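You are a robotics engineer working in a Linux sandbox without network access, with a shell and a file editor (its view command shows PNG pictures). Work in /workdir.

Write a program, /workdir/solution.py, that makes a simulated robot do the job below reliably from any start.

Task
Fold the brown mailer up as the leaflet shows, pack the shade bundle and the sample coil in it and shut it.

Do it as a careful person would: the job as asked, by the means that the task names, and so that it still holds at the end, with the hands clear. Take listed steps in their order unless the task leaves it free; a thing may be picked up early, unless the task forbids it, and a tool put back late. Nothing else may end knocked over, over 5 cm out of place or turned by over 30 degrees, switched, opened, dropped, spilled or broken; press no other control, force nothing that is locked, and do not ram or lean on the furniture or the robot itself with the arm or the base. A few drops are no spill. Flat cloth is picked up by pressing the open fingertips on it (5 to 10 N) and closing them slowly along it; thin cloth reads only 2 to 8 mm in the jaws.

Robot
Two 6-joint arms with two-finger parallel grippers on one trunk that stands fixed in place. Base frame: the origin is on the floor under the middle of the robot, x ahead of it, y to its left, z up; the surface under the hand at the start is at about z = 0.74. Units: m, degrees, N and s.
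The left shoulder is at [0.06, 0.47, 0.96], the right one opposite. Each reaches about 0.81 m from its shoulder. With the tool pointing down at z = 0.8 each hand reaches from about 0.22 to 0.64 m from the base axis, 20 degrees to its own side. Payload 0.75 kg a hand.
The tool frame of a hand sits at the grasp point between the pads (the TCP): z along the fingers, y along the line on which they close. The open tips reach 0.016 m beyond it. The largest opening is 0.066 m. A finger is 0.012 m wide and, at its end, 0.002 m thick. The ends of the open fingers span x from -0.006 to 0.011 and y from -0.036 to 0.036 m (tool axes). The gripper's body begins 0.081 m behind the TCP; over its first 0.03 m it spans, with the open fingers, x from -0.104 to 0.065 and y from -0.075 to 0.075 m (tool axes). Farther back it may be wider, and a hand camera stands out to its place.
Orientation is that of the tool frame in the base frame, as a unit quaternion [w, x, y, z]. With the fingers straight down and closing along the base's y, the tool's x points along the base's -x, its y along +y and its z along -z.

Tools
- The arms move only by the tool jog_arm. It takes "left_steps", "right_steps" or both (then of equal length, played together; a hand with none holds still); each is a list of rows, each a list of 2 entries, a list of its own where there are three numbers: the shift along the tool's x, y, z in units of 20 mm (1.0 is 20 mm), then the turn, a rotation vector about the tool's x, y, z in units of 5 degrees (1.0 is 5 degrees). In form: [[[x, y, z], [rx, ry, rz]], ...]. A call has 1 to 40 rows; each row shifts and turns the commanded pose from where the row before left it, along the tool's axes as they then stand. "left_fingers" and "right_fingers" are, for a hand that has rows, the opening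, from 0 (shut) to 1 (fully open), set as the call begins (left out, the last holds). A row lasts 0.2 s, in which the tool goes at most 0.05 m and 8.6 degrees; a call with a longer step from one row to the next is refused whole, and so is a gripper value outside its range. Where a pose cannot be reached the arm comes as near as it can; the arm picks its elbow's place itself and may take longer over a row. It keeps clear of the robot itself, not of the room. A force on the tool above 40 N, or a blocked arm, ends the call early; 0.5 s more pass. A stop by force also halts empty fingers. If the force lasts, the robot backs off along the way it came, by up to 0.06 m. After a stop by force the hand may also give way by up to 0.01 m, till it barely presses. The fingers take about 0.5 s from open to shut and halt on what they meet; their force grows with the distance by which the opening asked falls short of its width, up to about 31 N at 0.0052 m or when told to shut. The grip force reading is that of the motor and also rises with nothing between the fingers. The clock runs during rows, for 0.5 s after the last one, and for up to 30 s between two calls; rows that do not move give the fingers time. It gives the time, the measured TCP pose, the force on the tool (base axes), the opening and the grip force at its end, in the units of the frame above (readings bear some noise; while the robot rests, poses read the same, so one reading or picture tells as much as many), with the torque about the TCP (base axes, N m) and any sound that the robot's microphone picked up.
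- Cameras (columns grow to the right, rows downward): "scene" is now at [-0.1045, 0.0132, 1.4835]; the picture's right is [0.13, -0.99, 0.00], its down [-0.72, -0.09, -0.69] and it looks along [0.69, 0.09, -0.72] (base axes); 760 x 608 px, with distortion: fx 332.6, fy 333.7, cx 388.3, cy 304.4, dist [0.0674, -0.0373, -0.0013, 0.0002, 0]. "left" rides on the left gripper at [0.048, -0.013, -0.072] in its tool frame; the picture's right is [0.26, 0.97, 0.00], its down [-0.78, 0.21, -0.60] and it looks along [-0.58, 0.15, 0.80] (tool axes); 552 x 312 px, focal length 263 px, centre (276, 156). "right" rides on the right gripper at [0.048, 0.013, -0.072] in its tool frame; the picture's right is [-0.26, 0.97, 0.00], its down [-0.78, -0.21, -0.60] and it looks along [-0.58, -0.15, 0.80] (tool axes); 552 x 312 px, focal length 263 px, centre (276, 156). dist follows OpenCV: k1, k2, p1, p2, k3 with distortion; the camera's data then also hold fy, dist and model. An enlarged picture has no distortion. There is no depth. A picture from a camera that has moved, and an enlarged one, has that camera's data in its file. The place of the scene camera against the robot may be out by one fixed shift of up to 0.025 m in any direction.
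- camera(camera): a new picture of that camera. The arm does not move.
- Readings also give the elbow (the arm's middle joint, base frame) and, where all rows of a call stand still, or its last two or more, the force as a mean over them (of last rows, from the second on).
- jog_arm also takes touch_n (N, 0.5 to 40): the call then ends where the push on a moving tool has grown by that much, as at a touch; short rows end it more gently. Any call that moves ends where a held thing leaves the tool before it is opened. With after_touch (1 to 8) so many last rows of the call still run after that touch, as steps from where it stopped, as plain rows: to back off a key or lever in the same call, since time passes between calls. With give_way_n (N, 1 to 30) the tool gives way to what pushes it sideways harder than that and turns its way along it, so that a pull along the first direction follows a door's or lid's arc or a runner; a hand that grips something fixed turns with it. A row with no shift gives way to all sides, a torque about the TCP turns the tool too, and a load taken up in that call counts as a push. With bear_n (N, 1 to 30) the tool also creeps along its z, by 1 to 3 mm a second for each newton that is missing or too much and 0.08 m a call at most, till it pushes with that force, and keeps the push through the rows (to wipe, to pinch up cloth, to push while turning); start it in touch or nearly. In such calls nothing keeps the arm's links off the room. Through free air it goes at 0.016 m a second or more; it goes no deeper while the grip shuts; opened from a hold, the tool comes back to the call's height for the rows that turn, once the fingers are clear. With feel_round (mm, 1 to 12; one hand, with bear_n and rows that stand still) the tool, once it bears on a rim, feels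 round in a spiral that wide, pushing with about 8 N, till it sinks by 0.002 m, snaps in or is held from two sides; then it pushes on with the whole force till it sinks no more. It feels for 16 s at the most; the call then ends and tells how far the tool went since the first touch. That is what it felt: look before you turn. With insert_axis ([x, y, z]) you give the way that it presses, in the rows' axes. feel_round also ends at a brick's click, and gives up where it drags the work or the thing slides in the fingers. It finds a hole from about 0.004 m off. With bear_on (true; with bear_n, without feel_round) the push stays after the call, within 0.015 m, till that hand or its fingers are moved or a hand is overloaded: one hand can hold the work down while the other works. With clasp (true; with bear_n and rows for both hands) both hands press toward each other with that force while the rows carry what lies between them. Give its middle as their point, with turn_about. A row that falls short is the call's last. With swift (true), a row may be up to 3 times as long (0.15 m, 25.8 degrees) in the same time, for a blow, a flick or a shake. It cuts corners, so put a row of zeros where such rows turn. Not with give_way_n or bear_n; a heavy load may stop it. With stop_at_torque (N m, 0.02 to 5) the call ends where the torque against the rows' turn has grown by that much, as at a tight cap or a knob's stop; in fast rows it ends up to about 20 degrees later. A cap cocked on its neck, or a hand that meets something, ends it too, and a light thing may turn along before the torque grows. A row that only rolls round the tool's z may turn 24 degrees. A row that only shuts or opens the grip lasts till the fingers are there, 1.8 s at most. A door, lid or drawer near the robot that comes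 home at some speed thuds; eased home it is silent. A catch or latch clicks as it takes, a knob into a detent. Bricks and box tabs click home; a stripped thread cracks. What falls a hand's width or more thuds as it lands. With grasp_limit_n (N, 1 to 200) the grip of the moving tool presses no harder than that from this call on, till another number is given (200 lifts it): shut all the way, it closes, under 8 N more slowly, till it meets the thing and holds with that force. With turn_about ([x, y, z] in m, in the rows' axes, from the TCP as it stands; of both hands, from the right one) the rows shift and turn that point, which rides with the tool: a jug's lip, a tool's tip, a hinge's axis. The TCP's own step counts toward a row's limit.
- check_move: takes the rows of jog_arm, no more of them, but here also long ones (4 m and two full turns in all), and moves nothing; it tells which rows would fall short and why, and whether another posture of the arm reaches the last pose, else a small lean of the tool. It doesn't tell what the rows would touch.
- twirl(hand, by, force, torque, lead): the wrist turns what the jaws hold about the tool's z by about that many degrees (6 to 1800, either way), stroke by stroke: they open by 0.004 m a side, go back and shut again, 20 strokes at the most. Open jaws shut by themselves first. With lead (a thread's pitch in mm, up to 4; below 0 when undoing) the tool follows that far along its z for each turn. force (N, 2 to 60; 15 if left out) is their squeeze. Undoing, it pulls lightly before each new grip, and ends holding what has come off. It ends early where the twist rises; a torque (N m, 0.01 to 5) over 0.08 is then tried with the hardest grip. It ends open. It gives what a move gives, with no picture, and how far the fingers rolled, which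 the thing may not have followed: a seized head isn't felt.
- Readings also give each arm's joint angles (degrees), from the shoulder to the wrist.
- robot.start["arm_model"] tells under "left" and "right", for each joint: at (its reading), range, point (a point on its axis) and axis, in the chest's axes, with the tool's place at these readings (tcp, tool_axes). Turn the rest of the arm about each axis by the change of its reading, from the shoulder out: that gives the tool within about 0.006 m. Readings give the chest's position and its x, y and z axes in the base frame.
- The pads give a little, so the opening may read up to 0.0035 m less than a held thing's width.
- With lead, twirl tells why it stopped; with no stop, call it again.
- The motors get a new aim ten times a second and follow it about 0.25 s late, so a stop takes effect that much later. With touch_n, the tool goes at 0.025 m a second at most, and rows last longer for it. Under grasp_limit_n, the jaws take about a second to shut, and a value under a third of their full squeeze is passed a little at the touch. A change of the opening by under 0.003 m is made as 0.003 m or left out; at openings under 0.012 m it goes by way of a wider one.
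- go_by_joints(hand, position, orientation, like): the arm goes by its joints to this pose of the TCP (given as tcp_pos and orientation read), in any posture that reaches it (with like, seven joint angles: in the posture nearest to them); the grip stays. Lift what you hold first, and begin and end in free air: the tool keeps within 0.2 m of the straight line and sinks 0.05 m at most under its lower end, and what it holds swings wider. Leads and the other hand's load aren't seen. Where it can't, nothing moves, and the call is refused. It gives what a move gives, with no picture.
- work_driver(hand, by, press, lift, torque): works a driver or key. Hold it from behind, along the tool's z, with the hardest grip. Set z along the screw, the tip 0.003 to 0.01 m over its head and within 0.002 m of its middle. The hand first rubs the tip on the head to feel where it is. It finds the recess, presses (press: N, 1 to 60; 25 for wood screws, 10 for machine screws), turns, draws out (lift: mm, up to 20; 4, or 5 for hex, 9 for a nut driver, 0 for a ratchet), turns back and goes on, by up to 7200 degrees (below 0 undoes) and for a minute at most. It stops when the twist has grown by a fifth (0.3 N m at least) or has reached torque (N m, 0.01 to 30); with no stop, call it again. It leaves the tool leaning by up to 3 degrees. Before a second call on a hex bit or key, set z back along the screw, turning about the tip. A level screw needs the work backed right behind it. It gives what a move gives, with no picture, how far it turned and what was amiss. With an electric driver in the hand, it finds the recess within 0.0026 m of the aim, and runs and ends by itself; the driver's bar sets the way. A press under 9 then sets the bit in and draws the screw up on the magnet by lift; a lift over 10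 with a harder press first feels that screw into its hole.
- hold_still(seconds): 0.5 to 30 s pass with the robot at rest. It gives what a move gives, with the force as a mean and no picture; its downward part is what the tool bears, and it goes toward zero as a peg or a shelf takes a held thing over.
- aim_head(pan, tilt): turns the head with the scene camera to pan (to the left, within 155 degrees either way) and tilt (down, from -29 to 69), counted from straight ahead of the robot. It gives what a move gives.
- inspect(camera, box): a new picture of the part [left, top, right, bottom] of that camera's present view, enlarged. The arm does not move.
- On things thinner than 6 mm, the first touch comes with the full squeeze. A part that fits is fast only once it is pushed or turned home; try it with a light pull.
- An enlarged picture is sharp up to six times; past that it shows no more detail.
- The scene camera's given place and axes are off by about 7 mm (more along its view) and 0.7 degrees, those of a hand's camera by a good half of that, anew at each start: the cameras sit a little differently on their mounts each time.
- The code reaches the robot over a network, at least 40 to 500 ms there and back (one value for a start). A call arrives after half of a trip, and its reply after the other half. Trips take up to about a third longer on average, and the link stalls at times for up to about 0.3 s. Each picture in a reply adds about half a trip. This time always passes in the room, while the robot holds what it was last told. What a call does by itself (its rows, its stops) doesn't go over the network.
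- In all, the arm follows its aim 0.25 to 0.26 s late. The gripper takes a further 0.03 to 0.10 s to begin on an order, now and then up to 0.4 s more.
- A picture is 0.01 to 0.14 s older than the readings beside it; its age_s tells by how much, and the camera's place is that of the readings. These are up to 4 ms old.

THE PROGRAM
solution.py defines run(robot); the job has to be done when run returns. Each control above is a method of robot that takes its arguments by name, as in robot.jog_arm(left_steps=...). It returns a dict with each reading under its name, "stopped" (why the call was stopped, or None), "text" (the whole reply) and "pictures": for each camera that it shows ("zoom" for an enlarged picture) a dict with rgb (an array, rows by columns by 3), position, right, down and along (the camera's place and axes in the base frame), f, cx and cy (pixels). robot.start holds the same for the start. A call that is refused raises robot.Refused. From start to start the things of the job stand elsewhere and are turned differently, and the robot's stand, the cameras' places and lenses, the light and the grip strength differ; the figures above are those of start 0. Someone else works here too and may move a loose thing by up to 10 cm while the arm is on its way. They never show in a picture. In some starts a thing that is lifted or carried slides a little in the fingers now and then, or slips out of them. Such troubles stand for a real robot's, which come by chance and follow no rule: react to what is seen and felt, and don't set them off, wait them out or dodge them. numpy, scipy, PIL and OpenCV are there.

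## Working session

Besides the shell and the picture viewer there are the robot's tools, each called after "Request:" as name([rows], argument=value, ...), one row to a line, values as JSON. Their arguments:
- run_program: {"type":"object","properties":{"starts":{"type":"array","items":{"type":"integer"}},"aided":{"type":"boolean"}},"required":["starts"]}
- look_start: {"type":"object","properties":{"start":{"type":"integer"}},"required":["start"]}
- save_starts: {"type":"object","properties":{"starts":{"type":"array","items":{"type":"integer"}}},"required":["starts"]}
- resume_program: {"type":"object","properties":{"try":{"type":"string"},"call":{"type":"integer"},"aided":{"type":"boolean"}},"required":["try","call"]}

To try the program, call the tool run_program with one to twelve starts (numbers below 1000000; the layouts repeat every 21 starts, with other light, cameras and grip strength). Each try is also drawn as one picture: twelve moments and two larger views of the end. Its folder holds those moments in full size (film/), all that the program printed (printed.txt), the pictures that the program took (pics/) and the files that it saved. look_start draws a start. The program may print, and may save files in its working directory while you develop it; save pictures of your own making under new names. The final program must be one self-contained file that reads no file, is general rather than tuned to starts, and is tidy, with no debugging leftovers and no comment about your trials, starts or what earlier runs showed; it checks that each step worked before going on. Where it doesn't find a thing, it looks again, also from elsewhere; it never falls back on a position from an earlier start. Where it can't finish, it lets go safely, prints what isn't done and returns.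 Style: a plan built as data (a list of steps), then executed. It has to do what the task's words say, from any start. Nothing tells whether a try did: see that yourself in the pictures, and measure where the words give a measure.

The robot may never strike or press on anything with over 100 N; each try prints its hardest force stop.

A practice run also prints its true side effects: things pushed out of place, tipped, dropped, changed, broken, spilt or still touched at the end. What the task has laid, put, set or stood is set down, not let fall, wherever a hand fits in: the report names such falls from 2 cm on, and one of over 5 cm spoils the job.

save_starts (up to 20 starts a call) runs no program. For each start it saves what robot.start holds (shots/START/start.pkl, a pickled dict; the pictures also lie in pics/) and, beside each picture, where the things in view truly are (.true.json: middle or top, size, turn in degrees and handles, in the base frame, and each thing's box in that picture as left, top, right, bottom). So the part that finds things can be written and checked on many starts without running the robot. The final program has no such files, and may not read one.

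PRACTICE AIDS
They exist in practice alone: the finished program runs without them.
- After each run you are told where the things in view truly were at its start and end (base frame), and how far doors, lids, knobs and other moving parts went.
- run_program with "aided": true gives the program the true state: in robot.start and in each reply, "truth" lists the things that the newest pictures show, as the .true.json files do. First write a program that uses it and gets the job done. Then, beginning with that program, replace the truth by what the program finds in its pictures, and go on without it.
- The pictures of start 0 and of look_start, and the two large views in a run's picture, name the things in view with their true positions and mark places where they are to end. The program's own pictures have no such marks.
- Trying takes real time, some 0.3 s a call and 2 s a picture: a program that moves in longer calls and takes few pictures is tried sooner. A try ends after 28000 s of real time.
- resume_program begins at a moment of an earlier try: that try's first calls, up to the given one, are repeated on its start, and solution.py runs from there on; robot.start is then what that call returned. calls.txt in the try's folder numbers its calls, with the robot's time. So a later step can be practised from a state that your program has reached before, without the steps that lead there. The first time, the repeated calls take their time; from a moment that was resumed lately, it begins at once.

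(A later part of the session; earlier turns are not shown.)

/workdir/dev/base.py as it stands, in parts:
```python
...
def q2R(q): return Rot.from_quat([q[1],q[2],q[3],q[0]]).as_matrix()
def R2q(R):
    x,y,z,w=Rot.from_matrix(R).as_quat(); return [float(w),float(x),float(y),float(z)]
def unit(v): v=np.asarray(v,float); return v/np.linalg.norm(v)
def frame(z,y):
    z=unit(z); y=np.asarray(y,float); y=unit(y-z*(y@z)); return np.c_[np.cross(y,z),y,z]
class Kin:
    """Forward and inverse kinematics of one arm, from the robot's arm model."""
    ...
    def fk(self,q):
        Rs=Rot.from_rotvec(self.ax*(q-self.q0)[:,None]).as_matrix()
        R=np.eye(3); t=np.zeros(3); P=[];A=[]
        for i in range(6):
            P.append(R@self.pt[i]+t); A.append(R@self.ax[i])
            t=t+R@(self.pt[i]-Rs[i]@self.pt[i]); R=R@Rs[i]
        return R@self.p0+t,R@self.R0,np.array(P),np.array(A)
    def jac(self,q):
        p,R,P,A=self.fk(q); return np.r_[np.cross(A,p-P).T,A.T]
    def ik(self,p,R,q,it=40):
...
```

Request:
run_program(starts=[2], aided=true)

```text
start 2: the program ran to its end; ended at 43 s after 34 calls; force stops 0; side effects: none; picture: runs/004_start2/film.png
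truly, at the start (base frame, m): brown mailer middle [0.341, -0.035, 0.741], turned -90.0 degrees; shade bundle middle [0.622, -0.321, 0.748], turned -50.0 degrees; brown mailer inside top [0.345, -0.035, 0.743], turned -90.0 degrees; sample coil middle [0.448, 0.323, 0.749], turned 30.0 degrees; brown mailer right inner wall middle [0.342, -0.223, 0.741], turned to -0.0 degrees (shut 90.0, open 0.0); brown mailer right wall top middle [0.342, -0.191, 0.741], turned to -0.0 degrees (shut 90.0, open 0.0); brown mailer right outer wall middle [0.342, -0.158, 0.741], turned to -0.0 degrees (shut 90.0, open 0.0); brown mailer right back ear middle [0.421, -0.147, 0.741], turned to 0.0 degrees (shut 90.0, open 0.0); brown mailer left wall top middle [0.341, 0.121, 0.741], turned to -0.0 degrees (shut 90.0, open 0.0); brown mailer right front ear middle [0.262, -0.147, 0.741], turned to -0.0 degrees (shut 90.0, open 0.0); brown mailer left inner wall middle [0.341, 0.153, 0.741], turned to -0.0 degrees (shut 90.0, open 0.0); brown mailer left outer wall middle [0.341, 0.088, 0.741], turned to -0.0 degrees (shut 90.0, open 0.0); brown mailer left front ear middle [0.262, 0.077, 0.741], turned to -0.0 degrees (shut 90.0, open 0.0); brown mailer left back ear middle [0.421, 0.078, 0.741], turned to 0.0 degrees (shut 90.0, open 0.0); brown mailer right lid wing middle [0.502, -0.138, 0.741], turned to 0.0 degrees (shut 90.0, open 0.0); brown mailer back wall middle [0.423, -0.035, 0.741], turned to -0.0 degrees (shut 90.0, open 0.0)
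truly, at the end (base frame, m): brown mailer middle [0.341, -0.035, 0.741], turned -90.0 degrees; shade bundle middle [0.622, -0.321, 0.748], turned -50.0 degrees; brown mailer inside top [0.345, -0.035, 0.743], turned -90.0 degrees; sample coil middle [0.448, 0.323, 0.749], turned 30.0 degrees; brown mailer front wall middle [0.261, -0.035, 0.741], turned to 0.0 degrees (shut 90.0, open 0.0); brown mailer back wall middle [0.423, -0.035, 0.741], turned to -0.0 degrees (shut 90.0, open 0.0); brown mailer right outer wall middle [0.342, -0.158, 0.741], turned to -0.0 degrees (shut 90.0, open 0.0); brown mailer right front ear middle [0.262, -0.147, 0.741], turned to -0.0 degrees (shut 90.0, open 0.0); brown mailer right back ear middle [0.421, -0.147, 0.741], turned to 0.0 degrees (shut 90.0, open 0.0); brown mailer right wall top middle [0.342, -0.191, 0.741], turned to -0.0 degrees (shut 90.0, open 0.0); brown mailer left outer wall middle [0.341, 0.088, 0.741], turned to -0.0 degrees (shut 90.0, open 0.0); brown mailer left front ear middle [0.262, 0.077, 0.741], turned to -0.0 degrees (shut 90.0, open 0.0); brown mailer left back ear middle [0.421, 0.078, 0.741], turned to 0.0 degrees (shut 90.0, open 0.0); brown mailer lid middle [0.502, -0.035, 0.741], turned to -0.0 degrees (shut 90.0, open 0.0); brown mailer right inner wall middle [0.342, -0.223, 0.741], turned to -0.0 degrees (shut 90.0, open 0.0); brown mailer left wall top middle [0.341, 0.121, 0.741], turned to -0.0 degrees (shut 90.0, open 0.0)
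truly, parts that move: brown mailer right inner wall turns from 90 (shut) to 0 (open) degrees: -0 at the start, -0 to -0 on the way, -0 at the end; brown mailer right wall top turns from 90 (shut) to 0 (open) degrees: -0 at the start, -0 to -0 on the way, -0 at the end; brown mailer right outer wall turns from 90 (shut) to 0 (open) degrees: -0 at the start, -0 to -0 on the way, -0 at the end; brown mailer right back ear turns from 90 (shut) to 0 (open) degrees: 0 at the start, 0 to 0 on the way, 0 at the end; brown mailer left wall top turns from 90 (shut) to 0 (open) degrees: -0 at the start, -0 to -0 on the way, -0 at the end; brown mailer right front ear turns from 90 (shut) to 0 (open) degrees: -0 at the start, -0 to -0 on the way, -0 at the end; brown mailer left inner wall turns from 90 (shut) to 0 (open) degrees: -0 at the start, -0 to -0 on the way, -0 at the end; brown mailer left outer wall turns from 90 (shut) to 0 (open) degrees: -0 at the start, -0 to -0 on the way, -0 at the end
t: [7.1, 45.1]
0.31 5.5 [0.3304, 0.1026, 0.8464] [-0.004, 0.004, 1.0, 0.005] [0.6, -1.0, 1.7] None [] 16
0.61 6.6 [0.3303, 0.1027, 0.8462] [-0.004, 0.004, 1.0, 0.006] [0.2, -0.5, 1.2] None [] 16
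0.33 7.7 [0.33, 0.1028, 0.8461] [-0.004, 0.004, 1.0, 0.006] [0.4, 0.0, 2.4] None [] 16
0.29 8.8 [0.3301, 0.1025, 0.8439] [-0.004, 0.004, 1.0, 0.006] [0.7, 0.8, 2.8] None [] 16
0.31 9.8 [0.3304, 0.1022, 0.8419] [-0.004, 0.004, 1.0, 0.006] [0.0, 0.2, 2.1] None [] 16
0.32 10.9 [0.3302, 0.1025, 0.8402] [-0.003, 0.003, 1.0, 0.005] [1.0, 0.0, 1.9] None [] 16
0.64 12.0 [0.3299, 0.1028, 0.8375] [-0.005, 0.003, 1.0, 0.006] [-0.7, 0.6, 0.9] None [] 16
0.33 13.2 [0.3298, 0.1029, 0.8373] [-0.005, 0.003, 1.0, 0.007] [-0.7, 0.9, 0.1] None [] 16
0.32 14.3 [0.3295, 0.1035, 0.8374] [-0.006, 0.001, 1.0, 0.008] [1.9, -1.8, 0.3] None [] 16
0.31 15.3 [0.3289, 0.1039, 0.8373] [-0.007, -0.001, 1.0, 0.01] [1.5, -1.4, -1.8] None [] 16
0.31 16.4 [0.3281, 0.1046, 0.837] [-0.008, -0.001, 1.0, 0.011] [1.0, -0.2, -1.0] None [] 16
0.54 17.5 [0.3278, 0.1045, 0.8371] [-0.009, -0.001, 1.0, 0.011] [3.2, -3.2, -0.7] None [] 16
0.31 18.6 [0.3254, 0.1042, 0.8365] [-0.009, -0.001, 1.0, 0.012] [4.1, -5.3, -1.9] None [] 16
0.32 19.7 [0.3237, 0.1042, 0.8355] [-0.01, -0.001, 1.0, 0.013] [4.1, -5.4, -1.7] None [] 16
0.31 20.8 [0.3218, 0.1045, 0.8355] [-0.01, -0.002, 1.0, 0.013] [4.3, -4.8, -1.9] None [] 16
0.31 21.9 [0.3218, 0.1044, 0.8356] [-0.01, -0.002, 1.0, 0.013] [2.7, -5.0, -1.8] None [] 16
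0.54 23.0 [0.3218, 0.1044, 0.8357] [-0.01, -0.002, 1.0, 0.013] [1.9, -1.6, -2.1] None [] 16
0.29 24.1 [0.3215, 0.1049, 0.8359] [-0.01, -0.001, 1.0, 0.014] [-1.2, 1.8, -1.9] None [] 16
0.31 25.2 [0.3232, 0.1047, 0.8372] [-0.01, -0.001, 1.0, 0.013] [-2.2, 2.2, -1.2] None [] 16
{'stopped': None, 'text': 'every row is in reach', 'every row is in reach': '', 'pictures': {}}
0.49 27.1 [0.3235, 0.1044, 0.8375] [-0.01, -0.002, 1.0, 0.013] [-1.6, 1.5, -1.1] None [] 16
1.15 30.4 [0.3475, -0.0512, 1.0237] [0.634, 0.662, 0.287, -0.278] [-0.4, -0.4, -3.6] None [] 16
1.23 32.9 [0.3479, -0.0515, 1.0249] [0.636, 0.662, 0.285, -0.275] [0.5, -1.3, -2.3] None [] 16
1.44 35.4 [0.3483, -0.051, 1.0251] [0.636, 0.664, 0.283, -0.274] [1.3, -0.5, -2.9] None [] 16
0.66 37.6 [0.3484, -0.0509, 1.0265] [0.259, 0.272, 0.666, -0.644] [1.5, 0.0, -2.3] None [] 16
1.42 40.1 [0.3481, -0.051, 1.0271] [0.255, 0.269, 0.667, -0.646] [1.3, -1.3, -0.8] None [] 16
1.18 42.7 [0.349, -0.0508, 1.0277] [0.257, 0.268, 0.668, -0.645] [0.7, -1.1, -1.9] None [] 16
```

```bash
cd /workdir; ls runs/004_start2/pics | tr '\n' ' '; python3 -c "
from PIL import Image
import glob
f=sorted(glob.glob('runs/004_start2/pics/*zoom.png'))
W=Image.new('RGB',(1520,1216))
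for i,a in enumerate(f): W.paste(Image.open(a).point(lambda v:255*(v/255)**.55),((i%2)*760,(i//2)*608))
W.save('/tmp/a.png')"
```

```text
000_left.json 000_left.png 000_right.json 000_right.png 000_scene.json 000_scene.png 031_zoom.json 031_zoom.png 034_zoom.json 034_zoom.png 037_zoom.json 037_zoom.png 040_zoom.json 040_zoom.png 
```

View /tmp/a.png

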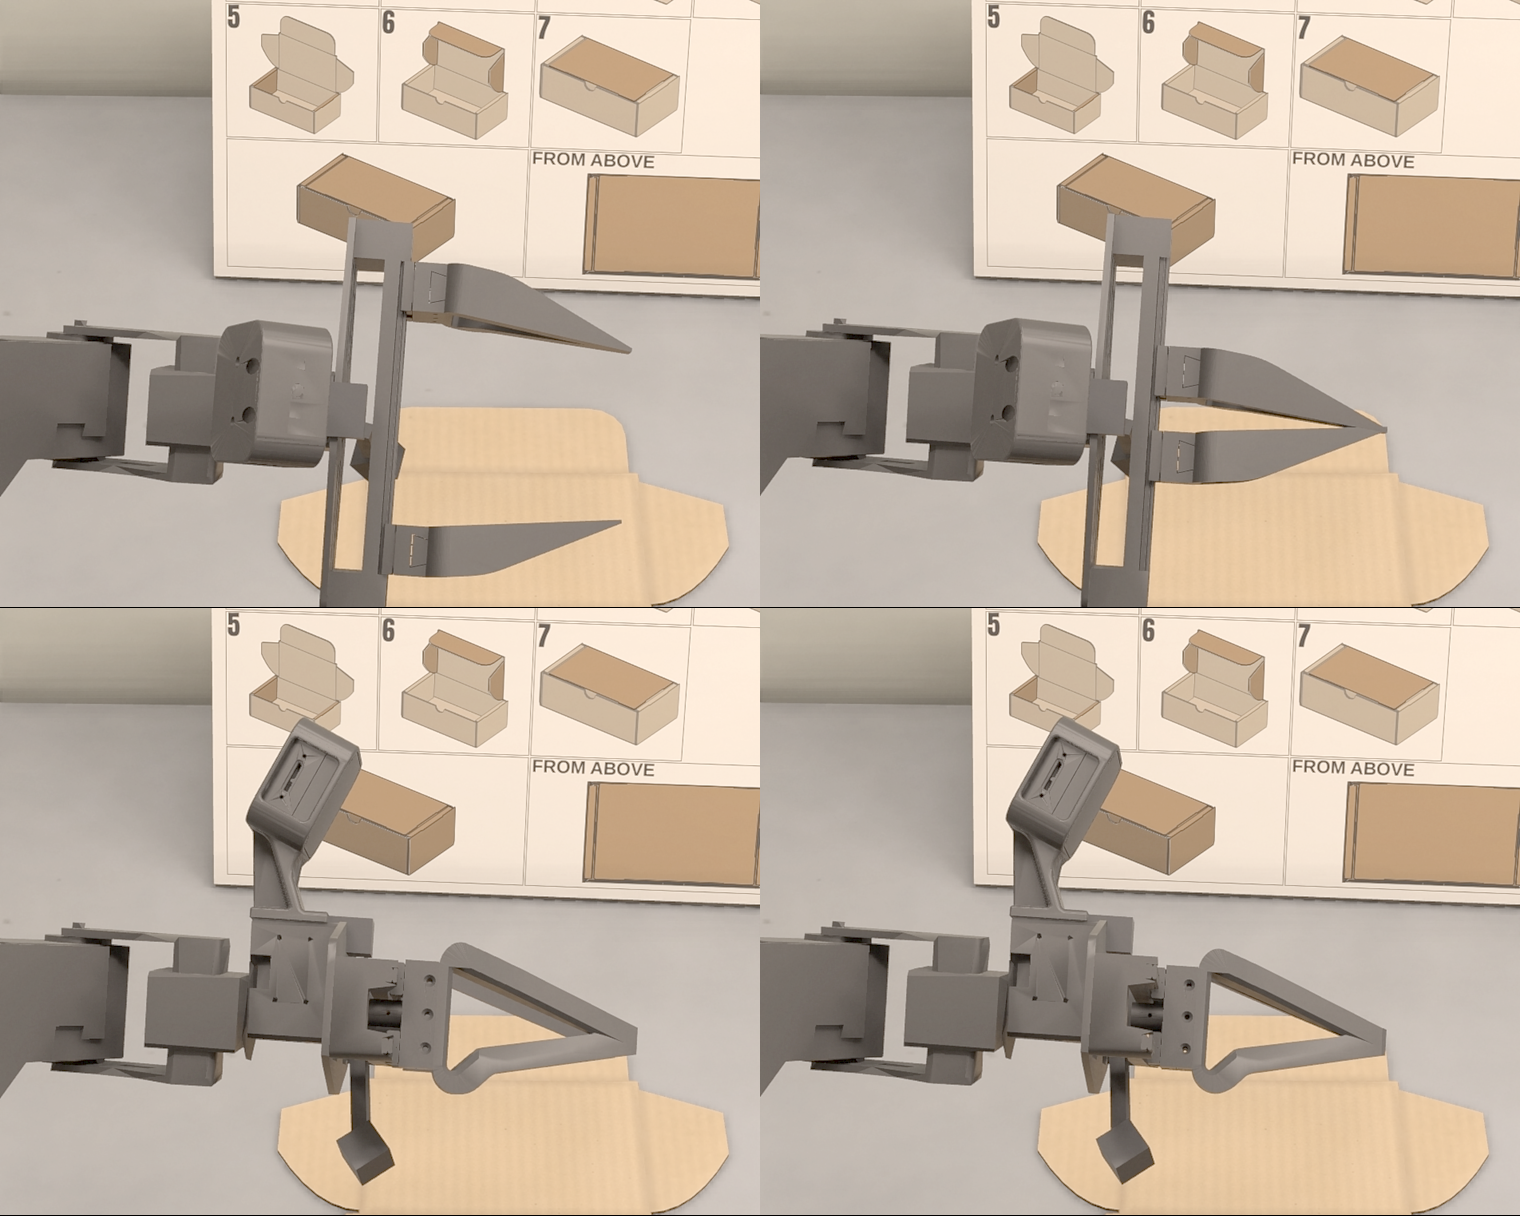

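```bash
cd /workdir
cat dev/base.py > solution.py; cat >> solution.py <<'E'
import pickle
def run(robot):
    rng=np.random.default_rng(0)
    S=robot.start; log=[]
    K={h:Kin(S,h) for h in('left','right')}
    cmd={}
    for h,s in(('left',1),('right',-1)):
        R=frame((0.2,-0.3*s,-1),(0.7*s,.7,0)); p=np.array([.33,.16*s,.86])
        r=robot.go_by_joints(hand=h,position=list(p),orientation=R2q(R)); cmd[h]=(p,R)
    home=dict(cmd)
    for i in range(90):
        rows={}
        for h,s in(('left',1),('right',-1)):
            p,R=cmd[h]
            if i%3==0:
                p1=home[h][0]+rng.uniform(-1,1,3)*[.08,.04,.04]; R1=Rot.from_rotvec(rng.uniform(-1,1,3)*[.3,.3,.6]).as_matrix()@home[h][1]
            else:
                p1=p+rng.normal(0,.008,3); R1=Rot.from_rotvec(rng.normal(0,.02,3)).as_matrix()@R
            n=12 if i%3==0 else 2
            w=Rot.from_matrix(R.T@R1).as_rotvec()/n; rr=[]
            for k in range(n):
                rr.append([list(R.T@(p1-cmd[h][0])/n/.02),list(np.degrees(w)/5)]); R=R@Rot.from_rotvec(w).as_matrix()
            rows[h+'_steps']=rr; cmd[h]=(p1,R1)
        r=robot.jog_arm(**rows)
        r.pop('truth',None); log.append((dict(cmd),r))
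    S=dict(S); S.pop('pictures')
    pickle.dump((S,log),open('lag.pkl','wb'))
E
```

```text
(no output)
```

Request:
run_program(starts=[2,5])

```text
start 2: the program ran to its end; ended at 185 s after 92 calls; force stops 0; side effects: none; picture: runs/005_start2/film.png
truly, at the start (base frame, m): brown mailer middle [0.341, -0.035, 0.741], turned -90.0 degrees; shade bundle middle [0.622, -0.321, 0.748], turned -50.0 degrees; brown mailer inside top [0.345, -0.035, 0.743], turned -90.0 degrees; sample coil middle [0.448, 0.323, 0.749], turned 30.0 degrees; brown mailer right inner wall middle [0.342, -0.223, 0.741], turned to -0.0 degrees (shut 90.0, open 0.0); brown mailer right wall top middle [0.342, -0.191, 0.741], turned to -0.0 degrees (shut 90.0, open 0.0); brown mailer right outer wall middle [0.342, -0.158, 0.741], turned to -0.0 degrees (shut 90.0, open 0.0); brown mailer right back ear middle [0.421, -0.147, 0.741], turned to 0.0 degrees (shut 90.0, open 0.0); brown mailer left wall top middle [0.341, 0.121, 0.741], turned to -0.0 degrees (shut 90.0, open 0.0); brown mailer right front ear middle [0.262, -0.147, 0.741], turned to -0.0 degrees (shut 90.0, open 0.0); brown mailer left inner wall middle [0.341, 0.153, 0.741], turned to -0.0 degrees (shut 90.0, open 0.0); brown mailer left outer wall middle [0.341, 0.088, 0.741], turned to -0.0 degrees (shut 90.0, open 0.0); brown mailer left front ear middle [0.262, 0.077, 0.741], turned to -0.0 degrees (shut 90.0, open 0.0); brown mailer left back ear middle [0.421, 0.078, 0.741], turned to 0.0 degrees (shut 90.0, open 0.0); brown mailer right lid wing middle [0.502, -0.138, 0.741], turned to 0.0 degrees (shut 90.0, open 0.0); brown mailer back wall middle [0.423, -0.035, 0.741], turned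 to -0.0 degrees (shut 90.0, open 0.0)
truly, at the end (base frame, m): brown mailer middle [0.341, -0.035, 0.741], turned -90.0 degrees; shade bundle middle [0.622, -0.321, 0.748], turned -50.0 degrees; brown mailer inside top [0.345, -0.035, 0.743], turned -90.0 degrees; sample coil middle [0.448, 0.323, 0.749], turned 30.0 degrees; brown mailer right inner wall middle [0.342, -0.223, 0.741], turned to -0.0 degrees (shut 90.0, open 0.0); brown mailer right wall top middle [0.342, -0.191, 0.741], turned to -0.0 degrees (shut 90.0, open 0.0); brown mailer left inner wall middle [0.341, 0.153, 0.741], turned to -0.0 degrees (shut 90.0, open 0.0); brown mailer left wall top middle [0.341, 0.121, 0.741], turned to -0.0 degrees (shut 90.0, open 0.0); brown mailer right outer wall middle [0.342, -0.158, 0.741], turned to -0.0 degrees (shut 90.0, open 0.0); brown mailer left outer wall middle [0.341, 0.088, 0.741], turned to -0.0 degrees (shut 90.0, open 0.0); brown mailer left front ear middle [0.262, 0.077, 0.741], turned to -0.0 degrees (shut 90.0, open 0.0); brown mailer right back ear middle [0.421, -0.147, 0.741], turned to 0.0 degrees (shut 90.0, open 0.0); brown mailer right front ear middle [0.262, -0.147, 0.741], turned to -0.0 degrees (shut 90.0, open 0.0); brown mailer left back ear middle [0.421, 0.078, 0.741], turned to 0.0 degrees (shut 90.0, open 0.0); brown mailer right lid wing middle [0.502, -0.138, 0.741], turned to 0.0 degrees (shut 90.0, open 0.0); brown mailer front wall middle [0.261, -0.035, 0.741], turned to 0.0 degrees (shut 90.0, open 0.0)
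truly, parts that move: brown mailer right inner wall turns from 90 (shut) to 0 (open) degrees: -0 at the start, -0 to -0 on the way, -0 at the end; brown mailer right wall top turns from 90 (shut) to 0 (open) degrees: -0 at the start, -0 to -0 on the way, -0 at the end; brown mailer right outer wall turns from 90 (shut) to 0 (open) degrees: -0 at the start, -0 to -0 on the way, -0 at the end; brown mailer right back ear turns from 90 (shut) to 0 (open) degrees: 0 at the start, 0 to 0 on the way, 0 at the end; brown mailer left wall top turns from 90 (shut) to 0 (open) degrees: -0 at the start, -0 to -0 on the way, -0 at the end; brown mailer right front ear turns from 90 (shut) to 0 (open) degrees: -0 at the start, -0 to -0 on the way, -0 at the end; brown mailer left inner wall turns from 90 (shut) to 0 (open) degrees: -0 at the start, -0 to -0 on the way, -0 at the end; brown mailer left outer wall turns from 90 (shut) to 0 (open) degrees: -0 at the start, -0 to -0 on the way, -0 at the end

start 5: the program ran to its end; ended at 152 s after 92 calls; force stops 0; side effects: none; picture: runs/005_start5/film.png
truly, at the start (base frame, m): brown mailer middle [0.462, 0.013, 0.741], turned 83.0 degrees; shade bundle middle [0.423, -0.354, 0.748], turned -77.0 degrees; brown mailer inside top [0.458, 0.014, 0.743], turned 83.0 degrees; sample coil middle [0.374, 0.308, 0.749], turned -168.0 degrees; brown mailer left back ear middle [0.371, -0.089, 0.741], turned to 0.0 degrees (shut 90.0, open 0.0); brown mailer left lid wing middle [0.291, -0.071, 0.741], turned to 0.0 degrees (shut 90.0, open 0.0); brown mailer left outer wall middle [0.448, -0.109, 0.741], turned to -0.0 degrees (shut 90.0, open 0.0); brown mailer left wall top middle [0.445,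 -0.141, 0.741], turned to -0.0 degrees (shut 90.0, open 0.0); brown mailer left inner wall middle [0.441, -0.173, 0.741], turned to -0.0 degrees (shut 90.0, open 0.0); brown mailer right lid wing middle [0.315, 0.135, 0.741], turned to 0.0 degrees (shut 90.0, open 0.0); brown mailer back wall middle [0.382, 0.023, 0.741], turned to -0.0 degrees (shut 90.0, open 0.0); brown mailer lid middle [0.303, 0.032, 0.741], turned to -0.0 degrees (shut 90.0, open 0.0); brown mailer right back ear middle [0.396, 0.134, 0.741], turned to 0.0 degrees (shut 90.0, open 0.0); brown mailer tuck flap middle [0.228, 0.04, 0.741], turned to -0.0 degrees (shut 90.0, open 0.0); brown mailer left front ear middle [0.529, -0.107, 0.741], turned to -0.0 degrees (shut 90.0, open 0.0); brown mailer right outer wall middle [0.476, 0.136, 0.741], turned to -0.0 degrees (shut 90.0, open 0.0)
truly, at the end (base frame, m): brown mailer middle [0.462, 0.013, 0.741], turned 83.0 degrees; shade bundle middle [0.423, -0.354, 0.748], turned -77.0 degrees; brown mailer inside top [0.458, 0.014, 0.743], turned 83.0 degrees; sample coil middle [0.374, 0.308, 0.749], turned -168.0 degrees; brown mailer right lid wing middle [0.315, 0.135, 0.741], turned to 0.0 degrees (shut 90.0, open 0.0); brown mailer right back ear middle [0.396, 0.134, 0.741], turned to 0.0 degrees (shut 90.0, open 0.0); brown mailer left inner wall middle [0.441, -0.173, 0.741], turned to -0.0 degrees (shut 90.0, open 0.0); brown mailer lid middle [0.303, 0.032, 0.741], turned to -0.0 degrees (shut 90.0, open 0.0); brown mailer left wall top middle [0.445, -0.141, 0.741], turned to -0.0 degrees (shut 90.0, open 0.0); brown mailer left back ear middle [0.371, -0.089, 0.741], turned to 0.0 degrees (shut 90.0, open 0.0); brown mailer tuck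 flap middle [0.228, 0.04, 0.741], turned to -0.0 degrees (shut 90.0, open 0.0); brown mailer back wall middle [0.382, 0.023, 0.741], turned to -0.0 degrees (shut 90.0, open 0.0); brown mailer left outer wall middle [0.448, -0.109, 0.741], turned to -0.0 degrees (shut 90.0, open 0.0); brown mailer left lid wing middle [0.291, -0.071, 0.741], turned to 0.0 degrees (shut 90.0, open 0.0); brown mailer right outer wall middle [0.476, 0.136, 0.741], turned to -0.0 degrees (shut 90.0, open 0.0); brown mailer right wall top middle [0.48, 0.168, 0.741], turned to -0.0 degrees (shut 90.0, open 0.0)
truly, parts that move: brown mailer left back ear turns from 90 (shut) to 0 (open) degrees: 0 at the start, 0 to 0 on the way, 0 at the end; brown mailer left lid wing turns from 90 (shut) to 0 (open) degrees: 0 at the start, 0 to 0 on the way, 0 at the end; brown mailer left outer wall turns from 90 (shut) to 0 (open) degrees: -0 at the start, -0 to -0 on the way, -0 at the end; brown mailer left wall top turns from 90 (shut) to 0 (open) degrees: -0 at the start, -0 to -0 on the way, -0 at the end; brown mailer left inner wall turns from 90 (shut) to 0 (open) degrees: -0 at the start, -0 to -0 on the way, -0 at the end; brown mailer right lid wing turns from 90 (shut) to 0 (open) degrees: 0 at the start, 0 to 0 on the way, 0 at the end; brown mailer back wall turns from 90 (shut) to 0 (open) degrees: -0 at the start, -0 to -0 on the way, -0 at the end; brown mailer lid turns from 90 (shut) to 0 (open) degrees: -0 at the start, -0 to -0 on the way, -0 at the end
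```

```bash
cd /workdir; ls runs/005_start2; cat > /tmp/k.py <<'E'
exec(open('/workdir/dev/base.py').read())
import pickle
np.set_printoptions(precision=2,suppress=True,linewidth=200)
for d in ('005_start2','005_start5'):
  S,log=pickle.load(open(f'/workdir/runs/{d}/lag.pkl','rb'))
  for h in('left','right'):
    K=Kin(S,h); E=[];Q=[];T=[];FE=[]
    for c,r in log:
        q=np.radians(r[h+'_joint angles'])[[0,1,3,4,5,6]]
        qm,_=K.ik(np.array(r[h+'_tcp_pos']),q2R(r[h+'_orientation']),q)
        qc,e=K.ik(*c[h],q); E.append(np.degrees(qc-qm)); Q.append(np.degrees(qm))
        T.append(K.jac(q).T@np.r_[r[h+'_ft_force'],r[h+'_moment']])
        FE.append(K.fk(q)[0]-r[h+'_tcp_pos'])
    E=np.array(E);Q=np.array(Q);T=np.array(T); dQ=np.diff(Q,axis=0); E=E[1:];T=T[1:]
    print(d,h,'fk err',np.mean(FE,0)*1e3,np.std(FE,0)*1e3)
    for j in range(6):
        a=E[dQ[:,j]>.25,j]; b=E[dQ[:,j]<-.25,j]
        print(j,'up %.2f %.2f  down %.2f %.2f'%(a.mean(),a.std(),b.mean(),b.std()),'k Nm/deg',np.polyfit(E[:,j],T[:,j],1),'%.2f'%np.corrcoef(E[:,j],T[:,j])[0,1], 'range',Q[:,j].min().round(),Q[:,j].max().round())
E
python3 /tmp/k.py
```

```text
calls.txt
film
film.png
lag.pkl
pics
printed.txt
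solution.py
005_start2 left fk err [-0.08 -0.31  0.21] [0.22 0.25 0.28]
0 up -0.26 1.31  down -0.75 1.26 k Nm/deg [-0.01 -0.01] -0.02 range 35.0 71.0
1 up 0.15 0.80  down -1.07 0.83 k Nm/deg [-0.31  0.05] -0.51 range -2.0 31.0
2 up 0.57 1.63  down 0.53 3.01 k Nm/deg [0.   0.21] 0.00 range 80.0 138.0
3 up -0.24 6.15  down -2.63 5.05 k Nm/deg [-0.   -0.01] -0.05 range -144.0 63.0
4 up -0.72 3.00  down -1.11 2.75 k Nm/deg [-0.05  0.05] -0.23 range 7.0 69.0
5 up -2.82 7.51  down -6.17 10.54 k Nm/deg [-0. -0.] -0.08 range -78.0 166.0
005_start2 right fk err [-0.26 -0.22  0.28] [0.24 0.25 0.29]
0 up 0.91 3.00  down -0.04 1.41 k Nm/deg [-0.05  0.04] -0.38 range 30.0 65.0
1 up 0.82 2.22  down -0.39 1.70 k Nm/deg [-0.03  0.15] -0.17 range -8.0 26.0
2 up 1.58 3.49  down -0.25 1.48 k Nm/deg [-0.17  0.18] -0.33 range 94.0 144.0
3 up 1.88 6.81  down 1.06 2.17 k Nm/deg [0.01 0.01] 0.22 range -60.0 76.0
4 up -2.05 4.19  down -3.40 5.47 k Nm/deg [0.04 0.14] 0.26 range -0.0 66.0
5 up 4.02 7.80  down 4.52 11.22 k Nm/deg [ 0. -0.] 0.03 range -94.0 82.0
005_start5 left fk err [-0.21  0.16 -0.07] [0.26 0.22 0.28]
0 up -0.28 1.33  down -0.70 1.26 k Nm/deg [-0.01  0.01] -0.03 range 35.0 71.0
1 up 0.10 0.80  down -1.03 0.82 k Nm/deg [-0.29  0.07] -0.46 range -2.0 31.0
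2 up 0.52 1.67  down 0.45 2.86 k Nm/deg [0.02 0.2 ] 0.04 range 80.0 138.0
3 up -0.05 5.82  down -2.22 5.85 k Nm/deg [-0. -0.] -0.11 range -144.0 65.0
4 up -0.68 3.06  down -1.16 2.88 k Nm/deg [-0.05  0.05] -0.25 range 7.0 69.0
5 up -3.48 7.92  down -5.37 10.41 k Nm/deg [-0. -0.] -0.05 range -78.0 165.0
005_start5 right fk err [-0.15  0.13  0.01] [0.24 0.26 0.29]
0 up 0.93 2.99  down -0.12 1.35 k Nm/deg [-0.02  0.03] -0.16 range 30.0 65.0
1 up 0.87 2.30  down -0.28 1.76 k Nm/deg [-0.04  0.15] -0.19 range -8.0 26.0
2 up 1.43 3.43  down -0.25 1.44 k Nm/deg [-0.21  0.17] -0.38 range 94.0 145.0
3 up 1.96 6.78  down 1.15 2.72 k Nm/deg [ 0.01 -0.  ] 0.34 range -61.0 76.0
4 up -1.77 3.35  down -3.68 5.70 k Nm/deg [0.04 0.16] 0.29 range -1.0 66.0
5 up 4.20 7.43  down 3.40 9.53 k Nm/deg [-0. -0.] -0.01 range -94.0 83.0
```

```bash
cd /workdir; cat > /tmp/k.py <<'E'
exec(open('/workdir/dev/base.py').read())
import pickle
np.set_printoptions(precision=1,suppress=True,linewidth=200)
for d in ('005_start2',):
  S,log=pickle.load(open(f'/workdir/runs/{d}/lag.pkl','rb'))
  for i,(c,r) in enumerate(log[::3][:22]):
    o=[]
    for h in('left','right'):
        o+=[(r[h+'_tcp_pos']-c[h][0])*1e3,np.degrees(Rot.from_matrix(q2R(r[h+'_orientation'])@c[h][1].T).as_rotvec()),np.array(r[h+'_joint angles'])[[4,5,6]].round()]
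    print(i*3,*o,r['stopped'],r['text'][r['text'].find('head pan')+30:][:200])
E
python3 /tmp/k.py
```

```text
0 [-2.5 -0.4 -2.7] [ 0.1  0.4 -0.2] [42. 17. -8.] [-5.1 -1.9 -5.5] [-0.9  0.7  0.7] [18. 24. 22.] None 
3 [ -7.3   3.5 -13.8] [1.3 1.8 0.4] [ 25.  38. -36.] [-3.2  0.3 -9.6] [-0.9  0.9  0.2] [ 68.  14. -78.] None 
6 [-0.1  0.8 -2.2] [0.1 0.  0.3] [-9. 29. 45.] [-6.5 -2.4 -7.7] [-0.5  1.3 -0.1] [ 18.  45. -40.] None 
9 [-5.   3.6 -5.4] [1.  0.8 0. ] [ 52.  43. -78.] [-2.9 -4.7 -7. ] [-0.7  0.9  0.1] [-4. 66. 32.] None 
12 [-6.   2.9 -8.5] [ 0.6  1.  -0.1] [ 25.  64. -51.] [-3.2  0.2 -8.7] [-1.1  1.   0.1] [ 13.  50. -41.] None 
15 [  0.5   3.7 -10.8] [1.5 0.8 0.4] [-23.  33.  24.] [-3.9 -5.5 -7.9] [-1.   1.   0.1] [-3. 47. -3.] None 
18 [-1.9 -0.4 -2.1] [-0.1  0.4  0.1] [-128.   12.  152.] [ -4.6  -0.3 -10.2] [-1.1  0.9  0.5] [ 34.  19. -49.] None 
21 [-5.7  4.8 -5.6] [ 0.8  0.8 -0.2] [ 1. 38. 22.] [ -4.   -8.1 -14.5] [-1.9  1.2 -0. ] [-8. 29. 12.] None 
24 [-2.6  2.6 -9.5] [1.  0.8 0.3] [ 27.  32. -43.] [-6.  -3.  -8.7] [-1.4  0.9  0.7] [ 6. 26. 26.] None 
27 [-2.2  0.2 -2.1] [ 0.5  0.5 -0.5] [ 11.   7. -34.] [-3.1 -5.8 -7.9] [-1.1  1.  -0.1] [-14.  52.  44.] None 
30 [-6.1  3.7 -8.3] [ 0.9  0.5 -0.4] [ 35.  28. -37.] [ 0.  -2.3 -9. ] [-1.6  0.5 -0.2] [-54.  19.  74.] None 
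33 [-1.6  6.9 -6.7] [1.1 0.4 0.2] [-28.  53.  62.] [-6.4 -3.3 -6.6] [-1.4  0.5  0. ] [ 30.  46. -22.] None 
36 [ -6.6   7.4 -18.7] [2.  1.3 0.3] [-11.  49.  35.] [-4.1 -4.5 -6. ] [-0.9  0.7 -0.2] [  7.  49. -27.] None 
39 [-1.7  0.2 -3.8] [ 0.2  0.2 -0.2] [ 16.  17. -12.] [-1.2 -2.  -9.7] [-1.3  0.8 -0.2] [14. 27. -4.] None 
42 [-1.5  3.4 -9.6] [1.  0.7 0.3] [  4.  36. -22.] [-2.  -5.6 -5.2] [-0.9  0.5 -0.5] [-10.  40.  -1.] None 
45 [-5.1  4.  -7.4] [ 1.   0.6 -0.1] [ 34.  43. -39.] [-1.6  0.  -9.9] [-1.5  0.6  0.1] [-53.  13.  79.] None 
48 [-6.5  3.2 -9.3] [ 0.4  0.9 -0.5] [ 17.  49. -19.] [-4.2 -4.8 -7.3] [-0.9  0.9 -0.7] [-18.  28.  -2.] None 
51 [ 0.4  2.7 -3.5] [-0.   0.4  0.6] [-21.  27.  -9.] [ 1.2 -0.9 -1.9] [-0.7 -0.1 -0.3] [-4. 23. -5.] None 
54 [-0.3  3.2 -9.8] [1.2 0.9 0. ] [13.  9. -8.] [-5.3 -1.5 -7.9] [-1.2  1.   0.6] [-35.  57.  55.] None 
57 [-6.3  4.  -9.7] [0.6 1.1 0.3] [ 22.  41. -39.] [-6.  -2.5 -7.5] [-1.5  0.6 -0. ] [ 21.  47. -21.] None 
60 [  0.7   3.4 -12.2] [ 1.3  1.1 -0.1] [10. 27.  7.] [-0.  -0.9 -5.7] [-1.5  1.  -0.2] [ 42.  21. -65.] None 
63 [-22.2 -22.3  12.1] [-5.5  8.4 14.5] [  6.  20. -17.] [  0.6 -15.5  34.2] [-4.8 -3.8 17.8] [ 73.   2. -70.] None 
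```

```bash
cd /workdir; cat > /tmp/k.py <<'E'
exec(open('/workdir/dev/base.py').read())
import pickle
np.set_printoptions(precision=2,suppress=True,linewidth=200)
for d in ('005_start2','005_start5'):
  S,log=pickle.load(open(f'/workdir/runs/{d}/lag.pkl','rb'))
  if d[-1]=='2':
    for i in (60,61,62,63,64,65,66):
        c,r=log[i]; print(i,(r['left_tcp_pos']-c['left'][0])*1e3,(r['right_tcp_pos']-c['right'][0])*1e3,[ (k,r[k]) for k in r if not k.startswith(('left','right','chest','head','text','pictures'))],r['left_tcp_pos'],r['right_tcp_pos'])
  log=log[:60]
  for h in('left','right'):
    K=Kin(S,h); E=[];Q=[];T=[];G=[]
    for c,r in log:
        q=np.radians(r[h+'_joint angles'])[[0,1,3,4,5,6]]
        qm,_=K.ik(np.array(r[h+'_tcp_pos']),q2R(r[h+'_orientation']),q)
        qc,e=K.ik(*c[h],q); E.append(np.degrees(qc-qm)); Q.append(np.degrees(qm))
        T.append(K.jac(q).T@np.r_[r[h+'_ft_force'],r[h+'_moment']])
    E=np.array(E);Q=np.array(Q);T=np.array(T); dQ=np.diff(Q,axis=0); E=E[1:];T=T[1:]
    print(d,h)
    for j in range(6):
        a=E[dQ[:,j]>.25,j]; b=E[dQ[:,j]<-.25,j]
        print(j,'up %.2f %.2f  down %.2f %.2f'%(np.median(a),a.std(),np.median(b),b.std()),'k Nm/deg',np.polyfit(E[:,j],T[:,j],1),'%.2f'%np.corrcoef(E[:,j],T[:,j])[0,1])
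E
python3 /tmp/k.py
```

```text
60 [  0.73   3.39 -12.17] [-0.05 -0.85 -5.66] [('stopped', None), ('time_s', 128.7)] [0.3172, 0.138, 0.8704] [0.2819, -0.1981, 0.8933]
61 [ 0.44  3.57 -7.92] [-0.22 -0.71 -5.27] [('stopped', None), ('time_s', 129.9)] [0.3161, 0.1327, 0.8716] [0.27, -0.2025, 0.8842]
62 [-2.43  8.21 -9.15] [-5.86 -2.74 -9.82] [('stopped', None), ('time_s', 131.3)] [0.3173, 0.122, 0.8656] [0.2704, -0.2077, 0.8834]
63 [-22.2  -22.29  12.14] [  0.61 -15.49  34.25] [('stopped', None), ('time_s', 133.6)] [0.3456, 0.1451, 0.8487] [0.2764, -0.1872, 0.8552]
64 [-23.57 -18.91  12.98] [ 12.89 -23.06  34.15] [('stopped', None), ('time_s', 134.7)] [0.3443, 0.1469, 0.8435] [0.2698, -0.1867, 0.8523]
65 [-26.42 -21.89   7.76] [ 14.1  -24.08  32.25] [('stopped', None), ('time_s', 136.0)] [0.3331, 0.1637, 0.8286] [0.2696, -0.1907, 0.8499]
66 [ -5.42 -31.67  20.43] [-8.79 -8.24 30.04] [('stopped', None), ('time_s', 139.7)] [0.2736, 0.1259, 0.9198] [0.3061, -0.1387, 0.8851]
005_start2 left
0 up 0.30 0.14  down -0.19 0.12 k Nm/deg [-0.56  0.04] -0.43
1 up -0.26 0.07  down -1.42 0.26 k Nm/deg [-0.54 -0.21] -0.50
2 up -0.23 0.22  down -1.31 0.23 k Nm/deg [-1.99 -1.26] -0.90
3 up 0.09 0.83  down -0.10 0.43 k Nm/deg [ 0.01 -0.02] 0.06
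4 up 0.43 0.23  down 0.21 0.33 k Nm/deg [ 0.69 -0.16] 0.33
5 up 0.36 0.65  down -0.19 0.79 k Nm/deg [-0.02 -0.  ] -0.28
005_start2 right
0 up 0.11 0.10  down -0.46 0.15 k Nm/deg [-0.65 -0.05] -0.56
1 up -0.35 0.12  down -1.41 0.41 k Nm/deg [-0.14  0.05] -0.17
2 up 0.19 0.27  down -0.85 0.16 k Nm/deg [-2.43 -0.59] -0.91
3 up 0.75 0.40  down -0.03 0.46 k Nm/deg [ 0.04 -0.01] 0.21
4 up -0.06 0.27  down -0.35 0.32 k Nm/deg [0.71 0.31] 0.30
5 up 0.06 0.51  down -1.04 0.42 k Nm/deg [-0.03 -0.01] -0.43
005_start5 left
0 up 0.29 0.11  down -0.20 0.10 k Nm/deg [-0.69  0.08] -0.52
1 up -0.20 0.11  down -1.41 0.29 k Nm/deg [-0.61 -0.24] -0.53
2 up -0.23 0.24  down -1.28 0.19 k Nm/deg [-2.01 -1.28] -0.88
3 up -0.00 0.67  down -0.21 0.47 k Nm/deg [ 0.01 -0.02] 0.04
4 up 0.53 0.23  down 0.18 0.30 k Nm/deg [ 0.63 -0.17] 0.32
5 up 0.28 0.61  down -0.06 0.66 k Nm/deg [-0.01  0.  ] -0.23
005_start5 right
0 up 0.15 0.09  down -0.43 0.14 k Nm/deg [-0.5  -0.04] -0.46
1 up -0.34 0.09  down -1.45 0.40 k Nm/deg [-0.09  0.12] -0.10
2 up 0.20 0.23  down -0.87 0.18 k Nm/deg [-2.58 -0.59] -0.95
3 up 0.78 0.55  down 0.02 0.53 k Nm/deg [ 0.06 -0.03] 0.33
4 up -0.14 0.24  down -0.32 0.24 k Nm/deg [1.06 0.46] 0.37
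5 up 0.04 0.57  down -1.02 0.55 k Nm/deg [-0.03 -0.02] -0.61
```

```bash
cd /workdir; cat > dev/arm.py <<'E'
TIP=np.array([.004,0,.016])
SIDES=('left','right')
LAG={'left':([.05,-.84,-.77,0,.32,.08],[.22,.52,.5,.1,.1,.25]),'right':([-.17,-.88,-.33,.37,-.2,-.48],[.25,.5,.48,.3,.1,.45])}
def rotvec(R): return Rot.from_matrix(R).as_rotvec()
def turn(v): return Rot.from_rotvec(v).as_matrix()
class Arm:
    def __init__(self,start,side):
        self.side=side; self.kin=Kin(start,side); self.read(start)
        self.bias,self.fric=np.radians(LAG[side]); self.dir=np.zeros(6)
        self.cmd=None; self.aim=None; self.off=np.zeros(3)
    def read(self,r):
        s=self.side
        self.R=q2R(r[s+'_orientation']); self.p=np.array(r[s+'_tcp_pos'])
        self.q=np.radians(r[s+'_joint angles'])[[0,1,3,4,5,6]]
        self.tip=self.p+self.R@TIP+getattr(self,'off',0); self.F=np.array(r[s+'_ft_force']); self.gap=r[s+'_finger_gap']
    def path(self,way,step):
        """Poses from the present aim through the waypoints, and the number of rows for each leg."""
        p,R=self.aim; n=[]
        for p1,R1 in way:
            n.append(max(1,int(np.ceil(max(np.linalg.norm(p1-p)/step,np.linalg.norm(rotvec(R.T@R1))/np.radians(5)))))); p,R=p1,R1
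        return n
    def rows(self,way,counts):
        p,R=self.aim; rows=[]; q=self.qa
        for (p1,R1),n in zip(way,counts):
            w=rotvec(R.T@R1)
            for k in range(1,n+1):
                Rk=R@turn(w*k/n); pk=p+(p1-p)*k/n-Rk@TIP-self.off
                q1,e=self.kin.ik(pk,Rk,q)
                if e>1e-3 or np.abs(q1-q).max()>.35: print('IK trouble',self.side,e,np.degrees(q1))
                self.dir=np.clip(self.dir+(q1-q)/np.radians(.1),-1,1); q=q1
                pc,Rc,_,_=self.kin.fk(q+self.bias+self.fric*self.dir)
                rows.append([list(self.cmd[1].T@(pc-self.cmd[0])/.02),list(np.degrees(rotvec(self.cmd[1].T@Rc))/5)])
                self.cmd=(pc,Rc)
            p,R=p1,R1
        self.aim=(p,R); self.qa=q
        return rows
class Rig:
    def __init__(self,robot):
        self.robot=robot; self.arm={h:Arm(robot.start,h) for h in SIDES}; self.last=robot.start; self.n=0
        for a in self.arm.values():
            a.cmd=a.kin.fk(a.q+a.bias)[:2]; a.aim=(a.tip,a.R); a.qa=a.q
    def call(self,name,**k):
        r=getattr(self.robot,name)(**k); self.n+=1
        if 'left_tcp_pos' in r:
            self.last=r
            for a in self.arm.values(): a.read(r)
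        if r.get('stopped'): print('STOPPED',name,r['stopped'])
        snd=[l for l in r['text'].split('\n') if not l.startswith(('left_','right_','time_s','chest','head pan','taken')) and 'times; it has' not in l]
        if snd: print('  [%d]'%self.n,' | '.join(snd)[:200])
        return r
    def jump(self,h,tip,R,like=None):
        a=self.arm[h]; p=np.asarray(tip)-R@TIP-a.off
        k={} if like is None else {'like':like}
        self.call('go_by_joints',hand=h,position=list(p),orientation=R2q(R),**k)
        a.cmd=(p,R); a.aim=(np.asarray(tip,float),R); a.qa=a.kin.ik(p,R,a.q)[0]
    def move(self,step=.02,grip={},rest=0,**ways):
        ways={h:[(np.asarray(p,float),R) for p,R in w] for h,w in ways.items()}
        counts=np.max([self.arm[h].path(w,step) for h,w in ways.items()],axis=0)
        rows={h:self.arm[h].rows(w,counts)+[[[0,0,0],[0,0,0]]]*rest for h,w in ways.items()}
        for i in range(0,sum(counts)+rest,40):
            k={h+'_steps':rr[i:i+40] for h,rr in rows.items()}
            k.update({h+'_fingers':g for h,g in grip.items()})
            r=self.call('jog_arm',**k)
        return r
    def grip(self,**g):
        k={}
        for h,v in g.items(): k[h+'_steps']=[[[0,0,0],[0,0,0]]]*3; k[h+'_fingers']=v
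        return self.call('jog_arm',**k)
E
cat > dev/dbg.py <<'E'
SHORT={'front wall':'F','back wall':'B','lid':'Lid','tuck flap':'T'}
for _s in('left','right'):
    for _n,_k in(('front ear','fe'),('back ear','be'),('outer wall','o'),('wall top','t'),('inner wall','i'),('lid wing','w')): SHORT[_s+' '+_n]=_s[0].upper()+_k
def truth(r): return {t['name']:t for t in r.get('truth',[])}
def angles(r):
    T=truth(r); m=T.get('brown mailer')
    s='' if m is None else 'M%s %s t%s '%(m['centre'],m['yaw'],m['tilt'])
    return s+' '.join('%s=%.0f'%(k,T['brown mailer '+n]['now']) for n,k in SHORT.items() if 'brown mailer '+n in T and abs(T['brown mailer '+n]['now'])>.5)
def mframe(r):
    m=truth(r)['brown mailer']; return np.array([*m['centre'][:2],.74]),turn([0,0,np.radians(m['yaw'])])
def say(g,tag,h):
    a=g.arm[h]; print('[%d]'%g.n,tag,h[0],'tip',(a.tip*1e3).round(1),'err',((a.tip-a.aim[0])*1e3).round(1),'F',a.F,angles(g.last))
def lean(d,tilt,y):
    """Tool leaning toward the level direction d by tilt degrees."""
    t=np.radians(tilt); return frame(-unit(d)*np.sin(t)-np.array([0,0,np.cos(t)]),y)
E
cat > dev/e1.py <<'E'
def run(robot):
    g=Rig(robot); c,M=mframe(robot.start); W=lambda x,y,z:c+M@np.array([x,y,z])/1e3
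    X,Y,Z=M.T
    g.grip(left=0,right=0)
    RL=lean(-X,15,-X); RR=lean(X,38,-X)
    g.jump('left',W(-40,0,60),RL); g.jump('right',W(235,25,60),RR)
    g.call('aim_head',pan=-5,tilt=55)
    g.call('camera',camera='scene')
    for h,R,(x,y) in(('left',RL,(-40,0)),('right',RR,(235,25))):
        for z in (30,20,15,10,5,0,-5,-10,-15):
            g.move(**{h:[(W(x,y,z),R)]}); say(g,z,h)
    z0=(g.arm['right'].tip[2]-.74)*1e3
    g.move(right=[(W(235,25,z0-2),RR)]); say(g,'rel','right')
    g.call('inspect',camera='scene',box=[400,250,560,378])
    for x in (228,222,218,214,210,206):
        g.move(right=[(W(x,25,z0-2),RR)]); say(g,x,'right')
    g.call('inspect',camera='scene',box=[400,250,560,378])
    for z in (2,6,10,15,20):
        g.move(right=[(W(206,25,z0+z),RR)]); say(g,z,'right')
    g.call('inspect',camera='scene',box=[400,250,560,378])
    g.call('camera',camera='right')
E
cat dev/base.py dev/arm.py dev/dbg.py dev/e1.py > solution.py
```

```text
(no output)
```

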